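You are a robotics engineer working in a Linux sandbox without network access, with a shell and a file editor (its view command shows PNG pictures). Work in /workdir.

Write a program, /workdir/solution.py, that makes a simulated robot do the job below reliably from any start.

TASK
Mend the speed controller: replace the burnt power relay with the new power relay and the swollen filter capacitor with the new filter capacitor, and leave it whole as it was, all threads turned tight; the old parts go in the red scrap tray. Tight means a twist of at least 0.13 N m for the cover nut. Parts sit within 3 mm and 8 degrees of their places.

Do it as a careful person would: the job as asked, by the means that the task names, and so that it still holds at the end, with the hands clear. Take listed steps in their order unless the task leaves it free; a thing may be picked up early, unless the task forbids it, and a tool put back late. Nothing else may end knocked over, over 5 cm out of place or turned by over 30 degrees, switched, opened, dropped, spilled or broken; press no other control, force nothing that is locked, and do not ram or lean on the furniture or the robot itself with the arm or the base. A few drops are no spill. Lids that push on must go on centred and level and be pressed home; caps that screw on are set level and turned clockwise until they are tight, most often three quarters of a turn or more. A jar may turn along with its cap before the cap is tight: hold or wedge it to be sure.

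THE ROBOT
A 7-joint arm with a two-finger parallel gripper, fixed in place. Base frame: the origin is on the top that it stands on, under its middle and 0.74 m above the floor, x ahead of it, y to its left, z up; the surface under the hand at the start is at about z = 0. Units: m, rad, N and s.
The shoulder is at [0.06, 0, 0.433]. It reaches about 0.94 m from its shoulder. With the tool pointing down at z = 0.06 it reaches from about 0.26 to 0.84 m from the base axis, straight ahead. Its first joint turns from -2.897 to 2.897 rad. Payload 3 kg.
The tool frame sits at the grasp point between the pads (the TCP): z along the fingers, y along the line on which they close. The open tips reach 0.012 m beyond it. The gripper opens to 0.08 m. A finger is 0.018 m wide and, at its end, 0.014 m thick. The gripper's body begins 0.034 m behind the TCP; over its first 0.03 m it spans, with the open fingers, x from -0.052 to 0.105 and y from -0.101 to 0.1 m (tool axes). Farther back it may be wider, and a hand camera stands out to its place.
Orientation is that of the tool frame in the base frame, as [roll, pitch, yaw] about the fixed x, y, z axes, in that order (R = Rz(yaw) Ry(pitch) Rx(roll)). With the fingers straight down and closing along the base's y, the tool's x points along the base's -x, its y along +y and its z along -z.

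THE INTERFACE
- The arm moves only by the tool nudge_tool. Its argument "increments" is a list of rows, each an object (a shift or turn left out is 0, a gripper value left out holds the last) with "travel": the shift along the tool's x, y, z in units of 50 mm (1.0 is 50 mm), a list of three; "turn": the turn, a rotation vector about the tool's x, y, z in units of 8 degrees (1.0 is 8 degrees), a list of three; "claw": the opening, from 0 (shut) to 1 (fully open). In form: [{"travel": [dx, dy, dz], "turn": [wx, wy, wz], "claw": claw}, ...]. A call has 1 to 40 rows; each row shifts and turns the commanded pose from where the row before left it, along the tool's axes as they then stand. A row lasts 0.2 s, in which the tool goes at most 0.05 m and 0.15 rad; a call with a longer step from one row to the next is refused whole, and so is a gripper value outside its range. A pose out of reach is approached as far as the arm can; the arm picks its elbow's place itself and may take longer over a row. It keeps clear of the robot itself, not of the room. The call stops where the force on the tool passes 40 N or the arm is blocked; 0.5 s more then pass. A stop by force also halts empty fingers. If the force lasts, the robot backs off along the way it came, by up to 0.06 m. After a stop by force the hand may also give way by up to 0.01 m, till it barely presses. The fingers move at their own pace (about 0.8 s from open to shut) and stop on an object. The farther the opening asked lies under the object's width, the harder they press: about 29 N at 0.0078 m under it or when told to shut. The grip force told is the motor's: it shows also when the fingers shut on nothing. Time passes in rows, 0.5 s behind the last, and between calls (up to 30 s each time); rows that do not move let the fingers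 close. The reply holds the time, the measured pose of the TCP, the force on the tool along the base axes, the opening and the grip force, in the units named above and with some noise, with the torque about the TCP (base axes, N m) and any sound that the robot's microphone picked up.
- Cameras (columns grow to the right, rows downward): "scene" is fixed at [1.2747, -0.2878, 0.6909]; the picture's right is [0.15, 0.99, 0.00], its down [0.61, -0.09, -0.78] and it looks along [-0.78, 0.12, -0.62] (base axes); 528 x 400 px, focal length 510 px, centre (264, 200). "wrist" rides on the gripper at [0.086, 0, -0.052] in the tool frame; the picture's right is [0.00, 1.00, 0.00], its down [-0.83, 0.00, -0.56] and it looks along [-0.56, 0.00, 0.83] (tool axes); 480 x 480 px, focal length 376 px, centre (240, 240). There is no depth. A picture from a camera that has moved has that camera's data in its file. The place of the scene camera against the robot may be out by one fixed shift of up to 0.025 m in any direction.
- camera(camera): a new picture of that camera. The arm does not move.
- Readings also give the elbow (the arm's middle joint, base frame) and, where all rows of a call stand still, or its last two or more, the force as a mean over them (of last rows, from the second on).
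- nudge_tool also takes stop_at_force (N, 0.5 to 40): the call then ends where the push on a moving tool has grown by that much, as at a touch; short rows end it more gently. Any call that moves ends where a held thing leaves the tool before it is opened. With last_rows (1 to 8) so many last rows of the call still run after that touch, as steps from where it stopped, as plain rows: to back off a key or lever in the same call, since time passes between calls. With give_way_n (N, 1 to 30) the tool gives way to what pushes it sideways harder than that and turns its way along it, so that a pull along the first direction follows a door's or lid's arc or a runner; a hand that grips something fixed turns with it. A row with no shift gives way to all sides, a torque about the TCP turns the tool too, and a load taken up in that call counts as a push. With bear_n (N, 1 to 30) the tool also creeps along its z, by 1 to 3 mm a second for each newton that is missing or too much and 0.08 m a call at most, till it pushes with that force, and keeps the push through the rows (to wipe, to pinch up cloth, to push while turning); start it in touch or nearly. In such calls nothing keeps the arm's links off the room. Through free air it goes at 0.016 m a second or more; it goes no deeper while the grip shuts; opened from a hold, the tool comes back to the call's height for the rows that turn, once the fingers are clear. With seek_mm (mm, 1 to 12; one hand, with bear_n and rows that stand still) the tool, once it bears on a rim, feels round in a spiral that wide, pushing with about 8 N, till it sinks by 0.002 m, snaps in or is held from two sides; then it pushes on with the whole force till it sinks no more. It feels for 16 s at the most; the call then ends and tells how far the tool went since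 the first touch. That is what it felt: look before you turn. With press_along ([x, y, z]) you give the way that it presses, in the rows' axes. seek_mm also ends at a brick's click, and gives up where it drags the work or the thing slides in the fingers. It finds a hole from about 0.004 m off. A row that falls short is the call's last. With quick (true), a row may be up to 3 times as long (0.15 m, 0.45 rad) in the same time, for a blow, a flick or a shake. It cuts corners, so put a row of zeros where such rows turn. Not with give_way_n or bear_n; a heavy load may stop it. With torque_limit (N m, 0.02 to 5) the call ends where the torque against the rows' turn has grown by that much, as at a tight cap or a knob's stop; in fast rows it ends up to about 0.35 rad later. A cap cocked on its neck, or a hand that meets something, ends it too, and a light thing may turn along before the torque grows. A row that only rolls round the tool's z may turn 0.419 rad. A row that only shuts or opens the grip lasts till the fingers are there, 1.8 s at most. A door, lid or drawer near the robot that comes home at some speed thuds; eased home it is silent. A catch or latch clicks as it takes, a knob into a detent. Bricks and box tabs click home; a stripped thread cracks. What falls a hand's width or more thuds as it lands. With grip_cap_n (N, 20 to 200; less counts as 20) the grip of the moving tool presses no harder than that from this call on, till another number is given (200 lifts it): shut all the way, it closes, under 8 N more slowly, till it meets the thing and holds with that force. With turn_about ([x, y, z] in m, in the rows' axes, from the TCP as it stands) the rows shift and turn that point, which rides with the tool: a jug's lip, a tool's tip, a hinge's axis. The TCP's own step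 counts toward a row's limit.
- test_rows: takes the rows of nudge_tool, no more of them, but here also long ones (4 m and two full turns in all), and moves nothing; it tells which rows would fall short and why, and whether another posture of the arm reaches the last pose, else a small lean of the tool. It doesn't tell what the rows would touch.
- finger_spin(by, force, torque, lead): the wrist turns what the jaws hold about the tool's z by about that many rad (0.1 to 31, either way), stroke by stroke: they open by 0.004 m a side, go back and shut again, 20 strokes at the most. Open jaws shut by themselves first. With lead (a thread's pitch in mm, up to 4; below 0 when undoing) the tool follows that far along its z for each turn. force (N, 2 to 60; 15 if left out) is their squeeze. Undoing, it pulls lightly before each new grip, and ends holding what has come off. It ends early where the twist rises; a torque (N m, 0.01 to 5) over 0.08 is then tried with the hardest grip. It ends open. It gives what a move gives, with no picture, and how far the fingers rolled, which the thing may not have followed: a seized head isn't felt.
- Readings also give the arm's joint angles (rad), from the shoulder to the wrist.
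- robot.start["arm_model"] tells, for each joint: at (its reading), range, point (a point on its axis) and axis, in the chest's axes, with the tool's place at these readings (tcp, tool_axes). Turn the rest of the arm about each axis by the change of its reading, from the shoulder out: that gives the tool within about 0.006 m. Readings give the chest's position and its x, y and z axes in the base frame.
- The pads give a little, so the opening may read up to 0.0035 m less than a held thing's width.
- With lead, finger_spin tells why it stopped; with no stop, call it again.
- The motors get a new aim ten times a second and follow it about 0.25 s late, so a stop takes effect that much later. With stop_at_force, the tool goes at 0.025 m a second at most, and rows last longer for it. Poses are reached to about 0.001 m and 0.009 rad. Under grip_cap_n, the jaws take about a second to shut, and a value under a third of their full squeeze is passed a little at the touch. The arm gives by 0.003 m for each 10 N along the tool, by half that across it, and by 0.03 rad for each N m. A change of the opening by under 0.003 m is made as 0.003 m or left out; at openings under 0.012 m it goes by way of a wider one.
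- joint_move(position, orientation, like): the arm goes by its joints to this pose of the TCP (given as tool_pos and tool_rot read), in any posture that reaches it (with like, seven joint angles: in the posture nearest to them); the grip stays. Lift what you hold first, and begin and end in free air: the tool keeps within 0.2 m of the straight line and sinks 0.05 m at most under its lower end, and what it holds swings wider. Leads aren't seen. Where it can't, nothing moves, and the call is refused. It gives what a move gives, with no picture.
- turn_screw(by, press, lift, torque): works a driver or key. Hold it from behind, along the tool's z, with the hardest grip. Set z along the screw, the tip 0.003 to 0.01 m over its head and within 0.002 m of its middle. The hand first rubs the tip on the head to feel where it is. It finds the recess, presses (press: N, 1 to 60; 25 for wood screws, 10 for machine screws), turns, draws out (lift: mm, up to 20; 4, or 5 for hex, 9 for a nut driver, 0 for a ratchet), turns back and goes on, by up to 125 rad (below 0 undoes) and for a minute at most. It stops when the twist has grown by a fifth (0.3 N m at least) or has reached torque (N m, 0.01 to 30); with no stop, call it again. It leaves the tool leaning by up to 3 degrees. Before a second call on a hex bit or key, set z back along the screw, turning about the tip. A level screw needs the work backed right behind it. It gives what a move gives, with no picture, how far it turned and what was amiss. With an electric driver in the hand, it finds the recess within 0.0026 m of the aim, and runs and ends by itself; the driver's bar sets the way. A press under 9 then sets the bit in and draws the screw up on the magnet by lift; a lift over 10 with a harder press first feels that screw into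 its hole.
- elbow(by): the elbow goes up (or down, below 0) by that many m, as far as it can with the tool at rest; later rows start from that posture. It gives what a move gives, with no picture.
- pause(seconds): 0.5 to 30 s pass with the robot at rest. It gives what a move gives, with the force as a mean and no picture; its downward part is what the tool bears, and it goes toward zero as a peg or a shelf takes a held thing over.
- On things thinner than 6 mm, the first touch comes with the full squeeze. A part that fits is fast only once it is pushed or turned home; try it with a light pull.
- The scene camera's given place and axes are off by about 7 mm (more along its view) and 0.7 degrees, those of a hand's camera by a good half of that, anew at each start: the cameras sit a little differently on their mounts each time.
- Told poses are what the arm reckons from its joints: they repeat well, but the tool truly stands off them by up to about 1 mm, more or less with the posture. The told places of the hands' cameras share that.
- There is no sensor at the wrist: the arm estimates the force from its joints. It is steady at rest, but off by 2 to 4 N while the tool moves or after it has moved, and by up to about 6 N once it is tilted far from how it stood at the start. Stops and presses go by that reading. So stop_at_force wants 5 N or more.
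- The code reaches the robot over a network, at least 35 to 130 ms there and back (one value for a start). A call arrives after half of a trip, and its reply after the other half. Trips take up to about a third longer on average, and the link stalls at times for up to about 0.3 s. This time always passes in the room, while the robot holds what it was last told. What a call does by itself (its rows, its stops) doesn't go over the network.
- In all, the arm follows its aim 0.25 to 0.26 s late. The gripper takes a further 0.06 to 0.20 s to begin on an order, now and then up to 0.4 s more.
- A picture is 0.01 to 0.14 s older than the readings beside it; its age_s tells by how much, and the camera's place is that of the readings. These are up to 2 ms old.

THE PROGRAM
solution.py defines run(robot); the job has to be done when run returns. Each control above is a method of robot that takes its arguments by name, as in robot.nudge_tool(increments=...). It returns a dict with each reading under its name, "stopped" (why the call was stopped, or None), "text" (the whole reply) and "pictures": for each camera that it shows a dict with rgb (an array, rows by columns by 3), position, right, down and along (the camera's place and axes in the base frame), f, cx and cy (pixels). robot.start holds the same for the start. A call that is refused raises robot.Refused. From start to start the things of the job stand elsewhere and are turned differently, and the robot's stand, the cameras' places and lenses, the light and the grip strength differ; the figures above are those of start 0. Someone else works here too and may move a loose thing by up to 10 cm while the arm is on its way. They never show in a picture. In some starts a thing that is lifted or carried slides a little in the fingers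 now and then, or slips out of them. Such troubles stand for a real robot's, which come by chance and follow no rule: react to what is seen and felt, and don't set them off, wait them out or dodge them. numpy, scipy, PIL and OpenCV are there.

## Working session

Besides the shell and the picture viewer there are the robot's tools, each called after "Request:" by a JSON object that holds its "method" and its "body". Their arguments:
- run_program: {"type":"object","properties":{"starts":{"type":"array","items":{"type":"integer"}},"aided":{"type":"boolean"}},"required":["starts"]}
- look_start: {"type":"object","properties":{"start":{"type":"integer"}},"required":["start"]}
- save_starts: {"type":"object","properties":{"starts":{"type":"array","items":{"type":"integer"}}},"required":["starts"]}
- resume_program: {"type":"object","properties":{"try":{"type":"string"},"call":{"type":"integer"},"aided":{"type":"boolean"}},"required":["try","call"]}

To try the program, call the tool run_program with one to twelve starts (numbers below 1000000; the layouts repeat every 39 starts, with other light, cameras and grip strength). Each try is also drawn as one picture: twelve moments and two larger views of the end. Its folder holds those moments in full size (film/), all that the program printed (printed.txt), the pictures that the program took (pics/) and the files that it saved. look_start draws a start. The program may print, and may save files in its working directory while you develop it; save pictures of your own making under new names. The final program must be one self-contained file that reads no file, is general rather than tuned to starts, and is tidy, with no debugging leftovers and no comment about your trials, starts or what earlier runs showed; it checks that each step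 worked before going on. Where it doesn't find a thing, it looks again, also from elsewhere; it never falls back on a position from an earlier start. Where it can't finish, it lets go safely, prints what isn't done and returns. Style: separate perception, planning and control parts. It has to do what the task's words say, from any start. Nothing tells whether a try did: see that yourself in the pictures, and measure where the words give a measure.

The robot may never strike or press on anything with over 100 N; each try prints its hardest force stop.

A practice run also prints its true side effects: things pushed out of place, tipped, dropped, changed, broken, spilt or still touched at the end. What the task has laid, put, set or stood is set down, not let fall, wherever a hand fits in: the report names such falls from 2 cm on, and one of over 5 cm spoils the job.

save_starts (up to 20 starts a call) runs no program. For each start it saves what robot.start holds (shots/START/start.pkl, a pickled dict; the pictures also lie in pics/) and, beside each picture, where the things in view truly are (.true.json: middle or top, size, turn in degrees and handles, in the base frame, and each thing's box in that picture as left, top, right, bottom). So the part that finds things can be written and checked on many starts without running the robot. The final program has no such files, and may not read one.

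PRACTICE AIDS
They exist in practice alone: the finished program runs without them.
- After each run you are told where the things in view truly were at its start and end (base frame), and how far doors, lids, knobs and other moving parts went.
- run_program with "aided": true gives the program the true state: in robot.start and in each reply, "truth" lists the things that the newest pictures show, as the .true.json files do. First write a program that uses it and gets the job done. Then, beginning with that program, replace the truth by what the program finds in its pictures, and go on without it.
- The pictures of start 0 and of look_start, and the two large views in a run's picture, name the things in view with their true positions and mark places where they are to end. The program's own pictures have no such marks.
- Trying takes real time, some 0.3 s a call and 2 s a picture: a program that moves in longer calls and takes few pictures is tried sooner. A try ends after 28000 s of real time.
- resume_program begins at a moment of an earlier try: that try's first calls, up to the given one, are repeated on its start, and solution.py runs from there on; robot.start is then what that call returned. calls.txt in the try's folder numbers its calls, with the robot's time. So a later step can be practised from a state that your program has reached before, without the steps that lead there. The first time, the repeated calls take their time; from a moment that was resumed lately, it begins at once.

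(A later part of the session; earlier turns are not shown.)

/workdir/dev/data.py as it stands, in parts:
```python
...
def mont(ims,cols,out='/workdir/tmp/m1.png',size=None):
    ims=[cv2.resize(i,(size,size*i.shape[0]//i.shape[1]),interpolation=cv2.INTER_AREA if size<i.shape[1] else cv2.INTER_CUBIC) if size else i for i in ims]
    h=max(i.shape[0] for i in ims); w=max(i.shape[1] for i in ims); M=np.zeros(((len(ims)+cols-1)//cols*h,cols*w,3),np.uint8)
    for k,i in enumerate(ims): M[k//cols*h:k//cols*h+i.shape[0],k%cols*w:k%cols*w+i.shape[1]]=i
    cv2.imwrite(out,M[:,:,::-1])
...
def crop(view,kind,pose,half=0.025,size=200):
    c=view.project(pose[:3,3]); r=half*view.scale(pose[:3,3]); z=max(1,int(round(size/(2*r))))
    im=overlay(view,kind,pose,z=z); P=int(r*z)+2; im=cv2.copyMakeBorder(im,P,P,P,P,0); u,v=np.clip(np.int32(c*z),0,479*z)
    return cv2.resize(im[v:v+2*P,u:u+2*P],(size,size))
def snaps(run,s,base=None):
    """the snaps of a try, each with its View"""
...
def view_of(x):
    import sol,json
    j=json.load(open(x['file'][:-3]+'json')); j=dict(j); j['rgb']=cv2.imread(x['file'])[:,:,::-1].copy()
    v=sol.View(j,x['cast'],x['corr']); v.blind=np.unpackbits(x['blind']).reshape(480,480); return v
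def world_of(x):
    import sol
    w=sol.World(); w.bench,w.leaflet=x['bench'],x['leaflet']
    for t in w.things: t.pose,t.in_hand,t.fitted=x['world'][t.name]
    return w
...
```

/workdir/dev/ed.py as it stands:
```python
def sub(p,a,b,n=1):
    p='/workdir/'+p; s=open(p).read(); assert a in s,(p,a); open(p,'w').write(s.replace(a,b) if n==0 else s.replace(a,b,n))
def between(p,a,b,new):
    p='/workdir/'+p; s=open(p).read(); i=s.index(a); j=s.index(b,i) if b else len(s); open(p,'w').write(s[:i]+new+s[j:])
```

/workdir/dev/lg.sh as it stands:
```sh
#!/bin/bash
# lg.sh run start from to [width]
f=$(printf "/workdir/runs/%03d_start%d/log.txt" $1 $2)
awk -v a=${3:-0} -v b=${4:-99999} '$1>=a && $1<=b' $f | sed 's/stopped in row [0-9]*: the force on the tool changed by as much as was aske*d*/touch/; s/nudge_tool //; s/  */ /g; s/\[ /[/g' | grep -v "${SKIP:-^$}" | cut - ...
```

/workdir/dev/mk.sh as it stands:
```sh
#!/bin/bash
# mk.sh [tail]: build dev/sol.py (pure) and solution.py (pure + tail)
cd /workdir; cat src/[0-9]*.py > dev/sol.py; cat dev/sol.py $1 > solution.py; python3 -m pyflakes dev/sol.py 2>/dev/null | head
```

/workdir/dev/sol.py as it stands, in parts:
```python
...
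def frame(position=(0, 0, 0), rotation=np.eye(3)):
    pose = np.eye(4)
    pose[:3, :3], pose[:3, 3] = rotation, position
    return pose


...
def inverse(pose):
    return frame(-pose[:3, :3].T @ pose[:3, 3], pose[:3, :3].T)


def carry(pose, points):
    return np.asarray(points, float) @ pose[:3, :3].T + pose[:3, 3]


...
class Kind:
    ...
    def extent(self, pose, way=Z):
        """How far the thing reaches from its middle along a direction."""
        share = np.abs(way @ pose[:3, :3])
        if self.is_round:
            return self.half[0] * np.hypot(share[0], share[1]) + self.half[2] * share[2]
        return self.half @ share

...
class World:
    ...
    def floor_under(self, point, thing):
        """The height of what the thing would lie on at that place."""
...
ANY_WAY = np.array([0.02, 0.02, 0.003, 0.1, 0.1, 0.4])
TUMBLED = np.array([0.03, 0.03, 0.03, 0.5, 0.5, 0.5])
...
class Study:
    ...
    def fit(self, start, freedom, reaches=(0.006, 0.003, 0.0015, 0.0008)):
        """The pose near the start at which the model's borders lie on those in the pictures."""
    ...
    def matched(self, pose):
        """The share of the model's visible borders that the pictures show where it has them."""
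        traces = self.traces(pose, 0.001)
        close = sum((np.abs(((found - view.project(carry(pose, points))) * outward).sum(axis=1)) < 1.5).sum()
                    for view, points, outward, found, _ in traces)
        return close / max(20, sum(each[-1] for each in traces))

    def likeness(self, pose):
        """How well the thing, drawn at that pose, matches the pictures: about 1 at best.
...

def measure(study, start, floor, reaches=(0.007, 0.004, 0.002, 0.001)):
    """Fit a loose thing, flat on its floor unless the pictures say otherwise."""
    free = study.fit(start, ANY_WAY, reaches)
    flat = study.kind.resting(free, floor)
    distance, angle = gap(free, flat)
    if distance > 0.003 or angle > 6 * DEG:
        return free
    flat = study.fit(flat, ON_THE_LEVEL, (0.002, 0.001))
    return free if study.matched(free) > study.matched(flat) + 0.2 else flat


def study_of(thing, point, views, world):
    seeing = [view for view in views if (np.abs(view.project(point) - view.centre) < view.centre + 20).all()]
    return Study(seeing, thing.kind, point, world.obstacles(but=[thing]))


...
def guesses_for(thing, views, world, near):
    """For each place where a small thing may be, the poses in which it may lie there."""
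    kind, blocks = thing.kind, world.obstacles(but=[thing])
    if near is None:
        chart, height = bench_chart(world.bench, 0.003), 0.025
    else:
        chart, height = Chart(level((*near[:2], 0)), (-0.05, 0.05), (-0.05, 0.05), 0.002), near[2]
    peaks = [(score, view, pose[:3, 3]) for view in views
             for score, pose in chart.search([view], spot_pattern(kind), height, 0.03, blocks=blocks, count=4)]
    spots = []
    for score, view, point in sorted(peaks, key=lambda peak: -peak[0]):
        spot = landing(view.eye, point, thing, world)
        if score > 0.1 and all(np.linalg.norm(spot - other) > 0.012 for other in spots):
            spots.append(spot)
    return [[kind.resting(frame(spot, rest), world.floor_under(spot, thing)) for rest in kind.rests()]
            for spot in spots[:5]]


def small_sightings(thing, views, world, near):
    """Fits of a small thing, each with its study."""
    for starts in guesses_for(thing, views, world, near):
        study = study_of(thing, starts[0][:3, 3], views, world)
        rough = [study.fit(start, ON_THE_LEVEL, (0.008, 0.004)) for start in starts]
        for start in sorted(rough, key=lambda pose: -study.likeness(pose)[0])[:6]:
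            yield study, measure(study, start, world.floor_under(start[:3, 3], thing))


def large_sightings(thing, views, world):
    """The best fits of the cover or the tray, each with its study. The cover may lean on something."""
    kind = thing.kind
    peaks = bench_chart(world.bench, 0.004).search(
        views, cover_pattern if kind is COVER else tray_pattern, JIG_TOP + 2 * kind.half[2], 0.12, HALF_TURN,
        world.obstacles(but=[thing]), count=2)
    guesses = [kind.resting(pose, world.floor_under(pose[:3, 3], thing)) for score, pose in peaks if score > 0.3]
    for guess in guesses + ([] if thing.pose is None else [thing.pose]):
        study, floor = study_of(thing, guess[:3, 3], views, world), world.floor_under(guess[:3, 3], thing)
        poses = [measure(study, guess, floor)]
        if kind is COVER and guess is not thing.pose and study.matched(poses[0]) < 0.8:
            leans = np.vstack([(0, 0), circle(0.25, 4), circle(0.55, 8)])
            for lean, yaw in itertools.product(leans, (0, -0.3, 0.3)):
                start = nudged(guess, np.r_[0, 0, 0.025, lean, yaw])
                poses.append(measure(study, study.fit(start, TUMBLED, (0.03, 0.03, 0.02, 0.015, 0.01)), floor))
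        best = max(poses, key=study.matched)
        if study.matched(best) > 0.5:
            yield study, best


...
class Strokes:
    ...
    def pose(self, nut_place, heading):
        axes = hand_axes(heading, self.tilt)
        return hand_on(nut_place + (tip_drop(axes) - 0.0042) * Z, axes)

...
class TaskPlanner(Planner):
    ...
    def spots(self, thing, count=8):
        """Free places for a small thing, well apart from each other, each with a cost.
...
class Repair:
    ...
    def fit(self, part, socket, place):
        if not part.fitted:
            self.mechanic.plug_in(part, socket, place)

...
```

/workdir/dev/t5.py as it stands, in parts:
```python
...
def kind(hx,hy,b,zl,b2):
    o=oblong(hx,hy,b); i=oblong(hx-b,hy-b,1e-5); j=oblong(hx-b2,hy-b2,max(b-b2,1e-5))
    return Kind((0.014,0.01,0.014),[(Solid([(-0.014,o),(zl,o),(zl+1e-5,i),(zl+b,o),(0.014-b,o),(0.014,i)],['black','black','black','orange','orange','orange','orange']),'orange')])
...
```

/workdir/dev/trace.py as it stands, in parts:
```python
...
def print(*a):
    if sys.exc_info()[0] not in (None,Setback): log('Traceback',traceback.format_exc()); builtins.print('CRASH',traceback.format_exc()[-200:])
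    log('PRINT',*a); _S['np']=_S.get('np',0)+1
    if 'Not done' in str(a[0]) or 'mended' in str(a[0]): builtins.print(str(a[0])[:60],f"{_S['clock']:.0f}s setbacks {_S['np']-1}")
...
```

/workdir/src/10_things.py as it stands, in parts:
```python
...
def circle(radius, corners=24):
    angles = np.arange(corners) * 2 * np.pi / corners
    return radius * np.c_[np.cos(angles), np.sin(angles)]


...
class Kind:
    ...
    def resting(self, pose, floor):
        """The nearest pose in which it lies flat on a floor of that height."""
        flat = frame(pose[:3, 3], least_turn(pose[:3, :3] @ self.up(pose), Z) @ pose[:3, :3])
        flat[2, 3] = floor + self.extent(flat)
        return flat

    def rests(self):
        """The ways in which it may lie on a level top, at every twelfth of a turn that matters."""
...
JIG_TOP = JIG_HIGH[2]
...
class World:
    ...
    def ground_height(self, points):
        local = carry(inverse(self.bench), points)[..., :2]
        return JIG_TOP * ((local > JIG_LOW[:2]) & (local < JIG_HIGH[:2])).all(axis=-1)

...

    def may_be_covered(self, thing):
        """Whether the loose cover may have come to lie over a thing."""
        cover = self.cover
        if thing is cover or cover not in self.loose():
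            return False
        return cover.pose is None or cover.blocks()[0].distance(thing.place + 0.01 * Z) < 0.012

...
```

```bash
cd /workdir; dev/mk.sh dev/trace.py; dev/lg.sh 32 87 225 330 170 | head -60; cd dev; cat > t40.py <<'E'
import sol,numpy as np
from data import *
np.set_printoptions(precision=2,suppress=True,linewidth=200)
S=[x for x in snaps(32,87) if x['call']<=284][-3:]
print([(x['call'],x['by'][-3:]) for x in S])
views=[view_of(x) for x in S]; w=world_of(S[-1]); t=w.new_relay
tr=[q for q in S[-1]['truth'] if q['name']=='new power relay'][0]; print(tr)
c=np.array(tr['centre']); near=t.pose[:3,3].copy(); t.pose=None
R=[(*st.likeness(p),st.matched(p),p,p[2,3]-t.kind.extent(p)-w.floor_under(p[:3,3],t)) for st,p in sol.small_sightings(t,views,w,near)]
for r in sorted(R,key=lambda r:-r[0]): print(np.round(r[:3],2),(r[3][:3,3]-c)*1000,r[3][:3,2],round(r[4]*1000,1),sol.carry(sol.inverse(w.bench),r[3][:3,3])*1000)
R.sort(key=lambda r:-r[0])
mont([crop(v,sol.RELAY,r[3],0.035,250) for r in R[:2] for v in views],3)
E
python3 t40.py
```

```text
 227 451.8 recheck cover [-0.3 -1.8 48. ] up0 yaw-0 err[-0.5 2.1 -0. ] t0 m0.98
 230 456.8 lower left 0.4 off[-0.5 0.1] F[1.2, 0.1, 1.6]
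 231 458.1 grip o0.04 f41.5 tilt-0 askew0 planned[0.4 0.8 42.6]
 234 461.8 measure_load [-0.1 0.4 42.2] pitch0.7 m0.72 cover [-0.4 -2.4 118.7] up1 yaw-0 err[-1. 1.4 -0.3] t0
 234 461.8 put_down
 238 470.5 measure_load [-0.1 0.4 42.3] pitch0.7 m0.65 cover [400.5 -130.2 63. ] up0 yaw110 err[-1.4 0.7 -1. ] t1
 240 474.1 ! touch F [1.0, -0.4, -2.0] z 0.0711 o 0.04
 240 474.1 lower left 0.7 off[0.1 0. ] F[1.0, -0.4, -2.0]
 241 475.2 release [399.7 -130.5 71. ] up179 yaw110
 242 476.6 STEP scrap the burnt relay
 252 485.3 take_stock cover [400. -130.1 28. ] up0 yaw110 err[-2. 1. 0.] t0 | scrap tray [221.4 -2.8 19. ] up0 yaw93 err[-1.6 1.6 0. ] t0 | first nut [139.7 -10.7 14.5] u
 252 485.3 pick burnt relay
 256 489.4 recheck burnt relay [-24.2 -21.2 46. ] up0 yaw-0 err[-1.2 1.7 0. ] t0 m0.97
 259 494.6 lower left -0.2 off[-0. -0.] F[0.6, 0.5, 0.6]
 260 495.9 grip o0.0194 f40.9 tilt8 askew0 planned[-0.4 -1.2 9.3]
 261 497.7 ! pop F [2.1, -0.1, -2.5] z 0.0902 o 0.0194
 263 498.4 measure_load [0. 0.3 9.8] pitch9.1 m0.97 burnt relay [-24.5 -21.2 80.3] up1 yaw-0 err[1. 0.9 -0.7] t0
 263 498.4 put_down
 270 506.4 measure_load [0.5 0.3 9.6] pitch9.9 m0.92 burnt relay [222.7 -32.8 61.2] up1 yaw-75 err[0.3 -0.1 -0.8] t1
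 272 510.0 ! touch F [2.4, -1.4, 1.1] z 0.0351 o 0.0194
 272 510.0 lower left -0.5 off[-0.3 0.6] F[2.4, -1.4, 1.1]
 273 511.2 release [223. -35.1 35. ] up171 yaw105
 274 512.5 STEP fit the new relay
 274 512.5 plug_in new relay
 274 512.5 take_upright new relay
 274 512.5 inspect new relay
 284 525.8 = new relay [170.3 -128.4 14.8] up3 yaw-68 err[0.2 4.7 -3.2] t90
 284 525.8 worn False
 284 525.8 lettering 0.0
 284 525.8 pick new relay
 288 532.8 recheck new relay [170.2 -128. 14.8] up3 yaw-69 err[0.5 4.4 -3.2] t90 m0.8
 291 537.8 lower left -0.3 off[-0.3 -0.1] F[1.2, -0.3, -0.7]
 292 538.9 PRINT fit the new relay: the jaws missed the new relay
 292 538.9 let_go
 295 543.3 plug_in new relay
 295 543.3 take_upright new relay
 295 543.3 inspect new relay
 305 555.8 = new relay [170.4 -127.7 18. ] up90 yaw-70 err[-1.4 1.1 0. ] t90
 305 555.8 lay_better new relay
 305 555.8 pick new relay
 309 560.1 recheck new relay [170.8 -127.3 18. ] up90 yaw-70 err[-1.4 0.5 0. ] t90 m0.97
 312 565.0 lower left -0.0 off[-0.5 0.3] F[2.2, -0.3, 0.9]
 313 566.4 grip o0.0274 f41.7 tilt-24 askew0 planned[0.2 0.4 7.2]
 316 568.9 measure_load [1.3 0.3 7.5] pitch65.5 m0.79 new relay [170.5 -126.8 52.1] up90 yaw-70 err[0.2 1.3 -0.9] t90
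 316 568.9 put_down
 321 576.6 measure_load [1.5 0.3 7.4] pitch65.3 m0.72 new relay [119.8 -89.9 59.1] up13 yaw-165 err[0.1 -0.1 1.1] t13
 323 580.2 ! touch F [2.3, -2.8, 2.3] z 0.0281 o 0.0274
 323 580.2 lower left 0.9 off[0. -0.3] F[2.3, -2.8, 2.3]
 324 581.3 release [121.6 -96.2 28. ] up128 yaw105
 325 582.7 inspect new relay
[(278, ['inspect', 'look_at', 'look_from']), (281, ['inspect', 'look_at', 'look_from']), (284, ['inspect', 'look_at', 'look_from'])]
{'name': 'new power relay', 'centre': [0.194, 0.636, 0.018], 'size': [0.028, 0.02, 0.028], 'yaw': 157.0, 'tilt': 90, 'foot_top_z': [0.008, 0.028]}
[0.86 1.03 0.48] [-2.08  1.56 -2.28] [0.42 0.91 0.01] -8.8 [ 174.1  -127.83   15.72]
[0.85 1.03 0.85] [ 0.22  4.66 -3.16] [-0.01 -0.05  1.  ] -7.8 [ 170.29 -128.41   14.84]
[0.85 1.03 0.51] [-2.11  1.28 -1.77] [ 0.38  0.92 -0.04] -8.9 [ 174.32 -127.65   16.23]
[0.85 1.03 0.85] [ 0.22  4.66 -3.17] [-0.01 -0.05  1.  ] -7.8 [ 170.29 -128.41   14.83]
[0.85 1.04 0.81] [ 0.11  4.29 -3.15] [0.01 0.01 1.  ] -7.3 [ 170.63 -128.22   14.85]
[0.78 1.03 0.37] [-2.78  0.83 -2.03] [0.56 0.83 0.02] -8.1 [ 175.11 -127.8    15.97]
[0.59 1.03 0.33] [ 2.13 11.96 -4.61] [-0.32 -0.87  0.37] -1.5 [ 163.78 -132.24   13.39]
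[0.59 1.03 0.24] [ 1.06 11.56 -0.55] [-0.02 -0.1   1.  ] 1.9 [ 164.83 -132.71   17.45]
[0.58 1.03 0.31] [-10.58   5.04   0.49] [ 0.39  0.92 -0.03] 8.0 [ 177.68 -136.28   18.49]
[0.57 1.03 0.34] [ 2.06 13.01 -5.64] [-0.32 -0.91  0.26] -0.9 [ 163.09 -133.03   12.36]
[0.57 1.03 0.35] [ 2.05 13.6  -6.08] [-0.32 -0.92  0.22] -1.0 [ 162.68 -133.46   11.92]
[0.55 1.04 0.17] [ 3.13 15.32  0.15] [-0.04 -0.09  1.  ] 3.1 [ 160.71 -133.92   18.15]
[0.5  1.03 0.14] [ 0.05 15.89  1.41] [0.01 0.03 1.  ] 5.1 [ 162.5  -136.5    19.41]
[0.47 1.04 0.18] [ 4.05 20.01 -5.45] [-0.38 -0.93  0.01] -3.6 [ 156.75 -136.6    12.55]
[0.42 1.03 0.21] [-14.89   5.71   1.04] [ 0.26  0.96 -0.01] 7.8 [ 180.27 -139.79   19.04]
[0.42 1.04 0.12] [-12.72   8.1   -6.48] [ 0.58 -0.81 -0.07] -4.3 [ 177.04 -139.97   11.52]
[0.37 1.03 0.08] [-12.88  11.87  -4.56] [ 0.74 -0.66  0.14] 1.1 [ 174.5  -142.76   13.44]
[0.29 1.03 0.11] [-3.17 28.89  0.14] [-0.36 -0.93 -0.06] 3.1 [ 155.62 -147.99   18.14]
```

```bash
cd /workdir/dev; grep -n "floor_under\|measure(" ../src/*.py; cat > e9.py <<'E'
from ed import *
T='../src/10_things.py'; F='../src/22_find.py'
sub(T,'''    def may_be_covered(self, thing):''','''    def floors_near(self, point, thing):
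        """The heights on which the thing may lie at about that place; by the jig's edge there are two."""
        floor = self.floor_under(point, thing)
        around = self.ground_height(point + np.c_[circle(0.012, 4), np.zeros(4)])
        return sorted({floor, *around}) if floor <= JIG_TOP else [floor]

    def floor_of(self, pose, thing):
        """Of those heights, the one that is nearest to the thing's underside at that pose."""
        underside = pose[2, 3] - thing.kind.extent(pose)
        return min(self.floors_near(pose[:3, 3], thing), key=lambda floor: abs(floor - underside))

    def may_be_covered(self, thing):''')
sub(F,'''def measure(study, start, floor, reaches=(0.007, 0.004, 0.002, 0.001)):
    """Fit a loose thing, flat on its floor unless the pictures say otherwise."""
    free = study.fit(start, ANY_WAY, reaches)
    flat = study.kind.resting(free, floor)''','''def measure(thing, study, start, world):
    """Fit a loose thing, flat on its floor unless the pictures say otherwise."""
    free = study.fit(start, ANY_WAY, (0.007, 0.004, 0.002, 0.001))
    flat = thing.kind.resting(free, world.floor_of(free, thing))''')
sub(F,'''    return [[kind.resting(frame(spot, rest), world.floor_under(spot, thing)) for rest in kind.rests()]
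            for spot in spots[:5]]''','''    return [[kind.resting(frame(spot, rest), floor) for rest in kind.rests()]
            for spot in spots[:5] for floor in world.floors_near(spot, thing)]''')
sub(F,'''measure(study, start, world.floor_under(start[:3, 3], thing))''','''measure(thing, study, start, world)''')
sub(F,'''        study, floor = study_of(thing, guess[:3, 3], views, world), world.floor_under(guess[:3, 3], thing)
        poses = [measure(study, guess, floor)]''','''        study = study_of(thing, guess[:3, 3], views, world)
        poses = [measure(thing, study, guess, world)]''')
sub(F,'''poses.append(measure(study, study.fit(start, TUMBLED, (0.03, 0.03, 0.02, 0.015, 0.01)), floor))''','''poses.append(measure(thing, study, study.fit(start, TUMBLED, (0.03, 0.03, 0.02, 0.015, 0.01)), world))''')
sub(F,'''world.floor_under(pose[:3, 3], thing))
        worth''','''world.floor_of(pose, thing))
        worth''')
E
python3 e9.py; cd ..; dev/mk.sh dev/trace.py; cd dev; sed -i 's/w.floor_under(p\[:3,3\],t)/w.floor_of(p,t)/' t40.py t33.py; python3 t40.py | head -12; awk 'length>120' sol.py
```

```text
../src/10_things.py:241:    def floor_under(self, point, thing):
../src/22_find.py:23:def measure(study, start, floor, reaches=(0.007, 0.004, 0.002, 0.001)):
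../src/22_find.py:43:        if abs(height - world.floor_under(spot, thing) - thing.kind.half[2]) < 0.002:
../src/22_find.py:62:    return [[kind.resting(frame(spot, rest), world.floor_under(spot, thing)) for rest in kind.rests()]
../src/22_find.py:72:            yield study, measure(study, start, world.floor_under(start[:3, 3], thing))
../src/22_find.py:81:    guesses = [kind.resting(pose, world.floor_under(pose[:3, 3], thing)) for score, pose in peaks if score > 0.3]
../src/22_find.py:83:        study, floor = study_of(thing, guess[:3, 3], views, world), world.floor_under(guess[:3, 3], thing)
../src/22_find.py:84:        poses = [measure(study, guess, floor)]
../src/22_find.py:89:                poses.append(measure(study, study.fit(start, TUMBLED, (0.03, 0.03, 0.02, 0.015, 0.01)), floor))
../src/22_find.py:106:        floating = abs(pose[2, 3] - thing.kind.extent(pose) - world.floor_under(pose[:3, 3], thing))
[(278, ['inspect', 'look_at', 'look_from']), (281, ['inspect', 'look_at', 'look_from']), (284, ['inspect', 'look_at', 'look_from'])]
{'name': 'new power relay', 'centre': [0.194, 0.636, 0.018], 'size': [0.028, 0.02, 0.028], 'yaw': 157.0, 'tilt': 90, 'foot_top_z': [0.008, 0.028]}Traceback (most recent call last):
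  File "/workdir/dev/e9.py", line 3, in <module>
    sub(T,'''    def may_be_covered(self, thing):''','''    def floors_near(self, point, thing):
    ~~~^^^^^^^^^^^^^^^^^^^^^^^^^^^^^^^^^^^^^^^^^^^^^^^^^^^^^^^^^^^^^^^^^^^^^^^^^^^^^^^^^^^^^^^^^
            """The heights on which the thing may lie at about that place; by the jig's edge there are two."""
            ^^^^^^^^^^^^^^^^^^^^^^^^^^^^^^^^^^^^^^^^^^^^^^^^^^^^^^^^^^^^^^^^^^^^^^^^^^^^^^^^^^^^^^^^^^^^^^^^^^
    ...<8 lines>...
    
    
        def may_be_covered(self, thing):''')
        ^^^^^^^^^^^^^^^^^^^^^^^^^^^^^^^^^^^^
  File "/workdir/dev/ed.py", line 2, in sub
    p='/workdir/'+p; s=open(p).read(); assert a in s,(p,a); open(p,'w').write(s.replace(a,b) if n==0 else s.replace(a,b,n))
                       ~~~~^^^
FileNotFoundError: [Errno 2] No such file or directory: '/workdir/../src/10_things.py'
Traceback (most recent call last):
  File "/workdir/dev/t40.py", line 9, in <module>
    R=[(*st.likeness(p),st.matched(p),p,p[2,3]-t.kind.extent(p)-w.floor_of(p,t)) for st,p in sol.small_sightings(t,views,w,near)]
                                                                ^^^^^^^^^^
AttributeError: 'World' object has no attribute 'floor_of'
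```

```bash
cd /workdir/dev; sed -i "s#'../src/#'src/#g" e9.py; python3 e9.py; cd ..; dev/mk.sh dev/trace.py; cd dev; python3 t40.py | head -12; awk 'length>120' sol.py; time python3 t33.py ../tmp/s9.pkl; python3 t34.py ../tmp/s9.pkl 0.3,0.15
```

```text
[(278, ['inspect', 'look_at', 'look_from']), (281, ['inspect', 'look_at', 'look_from']), (284, ['inspect', 'look_at', 'look_from'])]
{'name': 'new power relay', 'centre': [0.194, 0.636, 0.018], 'size': [0.028, 0.02, 0.028], 'yaw': 157.0, 'tilt': 90, 'foot_top_z': [0.008, 0.028]}
[1.02 1.04 0.88] [-1.22  1.3   0.  ] [ 0.38  0.92 -0.  ] 0.0 [ 173.67 -127.04   18.  ]
[1.02 1.04 0.88] [-1.22  1.3   0.  ] [ 0.38  0.92 -0.  ] 0.0 [ 173.67 -127.04   18.  ]
[1.02 1.04 0.88] [-1.22  1.3   0.  ] [ 0.38  0.92 -0.  ] 0.0 [ 173.67 -127.04   18.  ]
[0.86 1.03 0.48] [-2.08  1.56 -2.28] [0.42 0.91 0.01] -0.8 [ 174.1  -127.83   15.72]
[0.85 1.03 0.51] [-2.11  1.28 -1.77] [ 0.38  0.92 -0.04] -0.9 [ 174.32 -127.65   16.23]
[0.82 1.04 0.75] [-0.   4.2 -4. ] [ 0. -0.  1.] 0.0 [ 170.77 -128.23   14.  ]
[0.82 1.04 0.75] [-0.    4.21 -4.  ] [-0. -0.  1.] 0.0 [ 170.76 -128.25   14.  ]
[0.82 1.04 0.74] [ 0.01  4.23 -4.  ] [-0. -0.  1.] 0.0 [ 170.74 -128.25   14.  ]
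[0.82 1.04 0.75] [ 0.01  4.22 -4.  ] [-0. -0.  1.] 0.0 [ 170.75 -128.24   14.  ]
[0.82 1.04 0.74] [ 0.    4.22 -4.  ] [-0. -0.  1.] 0.0 [ 170.75 -128.25   14.  ]
weight 0.3 0.15
  burnt relay in 0 28 lost 0 wrong 0 [0.24 0.27 0.28 0.29 0.29]
  burnt relay in 1 8 lost 0 wrong 0 [0.23 0.24 0.25 0.25 0.26]
  burnt relay in 2 2 lost 0 wrong 0 [0.79 0.98]
  new capacitor in 0 36 lost 0 wrong 0 [0.28 0.29 0.29 0.3  0.3 ]
  new capacitor in 1 59 lost 0 wrong 0 [0.01 0.01 0.05 0.05 0.09] 28/40/485 28/40/513 26/20/361
  new capacitor in 2 2 lost 0 wrong 0 [0.25 0.44]
  new capacitor ov 0 3 lost 0 wrong 0 [0.81 0.89 0.96]
  new capacitor ov 1 30 lost 0 wrong 1 [0.   0.01 0.01 0.01 0.02] 28/69/165 28/44/99 28/45/162
  new capacitor ov 2 1 lost 0 wrong 0 [0.2]
  new relay in 0 43 lost 0 wrong 0 [0.2  0.26 0.27 0.27 0.28]
  new relay in 1 80 lost 0 wrong 0 [0.13 0.15 0.18 0.2  0.26]
  new relay in 2 5 lost 0 wrong 0 [1.04 1.04 1.04 1.04 1.05]
  new relay ov 1 33 lost 0 wrong 1 [0.03 0.06 0.09 0.11 0.12] 28/46/164 27/36/199
  new relay ov 2 24 lost 13 wrong 5 [0.68 0.75 0.82 0.85 0.89] 27/31/367 27/31/397 27/31/427
  nut in 0 80 lost 0 wrong 0 [0.07 0.08 0.1  0.11 0.12]
  nut in 1 3 lost 0 wrong 0 [0.21 0.37 0.43]
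  nut in 2 5 lost 0 wrong 0 [0.34 0.35 0.35 0.37 0.46]
  nut ov 0 66 lost 0 wrong 1 [-0.05 -0.03  0.01  0.02  0.03] 28/44/181 28/45/162 28/54/163
  swollen capacitor in 0 27 lost 0 wrong 0 [0.24 0.25 0.26 0.26 0.27]
  swollen capacitor in 1 2 lost 0 wrong 0 [0.01 0.19] 28/42/498
real	3m56.312s
user	7m43.241s
sys	0m1.232s
```

```bash
cd /workdir; ls runs/032_start89 | grep state | tr '\n' ' '; grep -n "STEP\|PRINT" runs/032_start89/log.txt | cut -c1-130 | head -30; sed -n 208,230p runs/032_start89/calls.txt | cut -c1-100
```

```text
state0.pkl state153.pkl state182.pkl state214.pkl state26.pkl state400.pkl state90.pkl 1:   0    0.0 STEP find the controller
5:  26   32.5 STEP take off the first nut
32:  90  164.9 STEP take off the second nut
59: 153  289.8 STEP take off the cover
71: 182  327.4 STEP scrap the burnt relay
84: 214  367.8 STEP fit the new relay
100: 240  409.0   PRINT fit the new relay: something is in the way under the new relay
108: 249  421.3   PRINT fit the new relay: something is in the way under the new relay
130: 279  461.4   PRINT fit the new relay: something is in the way to the new relay
142: 299  491.9   PRINT fit the new relay: something is in the way to the new relay
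159: 328  533.7   PRINT fit the new relay: something is in the way under the new relay
186: 369  590.6   PRINT fit the new relay: something is in the way under the new relay
209: 400  633.2   PRINT fit the new relay: something is in the way to the new relay
210: 400  633.2 STEP let go
212: 403  637.1 PRINT Not done: fit the new relay; scrap the swollen capacitor; fit the new capacitor; put the cover back; tighten
208 360.7 s camera
209 361.5 s nudge_tool
210 361.6 s camera
211 363.4 s nudge_tool
212 365.3 s nudge_tool
213 366.5 s nudge_tool
214 367.8 s nudge_tool
215 369.3 s nudge_tool
216 372.1 s joint_move
217 372.9 s nudge_tool
218 372.9 s camera
219 377.6 s joint_move
220 378.3 s nudge_tool
221 378.4 s camera
222 383.3 s joint_move
223 384.0 s nudge_tool
224 384.1 s camera
225 392.4 s joint_move
226 393.6 s nudge_tool
227 394.4 s nudge_tool
228 394.4 s camera
229 395.2 s nudge_tool
230 398.0 s nudge_tool
```

```bash
cd /workdir; sed -i "s/^RESUMES=.*/RESUMES={368:('032_start89',214)}/" dev/trace.py; dev/mk.sh dev/trace.py
```

```text
(no output)
```

Request:
{"method": "resume_program", "body": {"try": "032_start89", "call": 214, "aided": true}}

```text
start 89: the program ran to its end; ended at 1314 s after 666 calls; force stops 0; side effects: none; picture: runs/033_start89/film.png
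truly, at the start (base frame, m): vented cover middle [0.407, 0.527, 0.055], turned -135.0 degrees; cover nut middle [0.452, 0.572, 0.083], turned -135.0 degrees; cover nut middle [0.361, 0.481, 0.083], turned -135.0 degrees; new power relay middle [0.267, 0.598, 0.014], turned -80.0 degrees; new filter capacitor middle [0.208, 0.436, 0.023], turned -135.0 degrees; red scrap tray top [0.267, 0.348, 0.012], turned -115.0 degrees; yellow bench cloth middle [0.341, 0.075, 0.024], its own corners [[0.407, 0.05, 0.002], [0.348, -0.016, 0.021], [0.248, 0.065, 0.014], [0.466, 0.108, 0.001]], 17% lying open; speed controller leaflet middle [0.619, 0.33, 0.133], turned -128.0 degrees; scrap tray middle [0.267, 0.348, 0.019], turned 65.0 degrees
truly, at the end (base frame, m): vented cover middle [0.407, 0.528, 0.055], turned -135.0 degrees; cover nut middle [0.452, 0.572, 0.083], turned 107.0 degrees; cover nut middle [0.361, 0.482, 0.083], turned 132.0 degrees; burnt power relay middle [0.254, 0.322, 0.026], turned 60.0 degrees; swollen filter capacitor middle [0.281, 0.377, 0.029], turned 0.0 degrees; red scrap tray top [0.267, 0.348, 0.012], turned -115.0 degrees; scrap tray middle [0.267, 0.348, 0.019], turned 65.0 degrees; speed controller base middle [0.407, 0.527, 0.045], turned -135.0 degrees; repair jig middle [0.4, 0.534, 0.006], turned -135.0 degrees; speed controller leaflet middle [0.619, 0.33, 0.133], turned -128.0 degrees; yellow bench cloth middle [0.341, 0.075, 0.024], its own corners [[0.407, 0.05, 0.002], [0.348, -0.016, 0.021], [0.248, 0.065, 0.014], [0.466, 0.108, 0.001]], 17% lying open
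The controller is mended. 1313s setbacks 1
```

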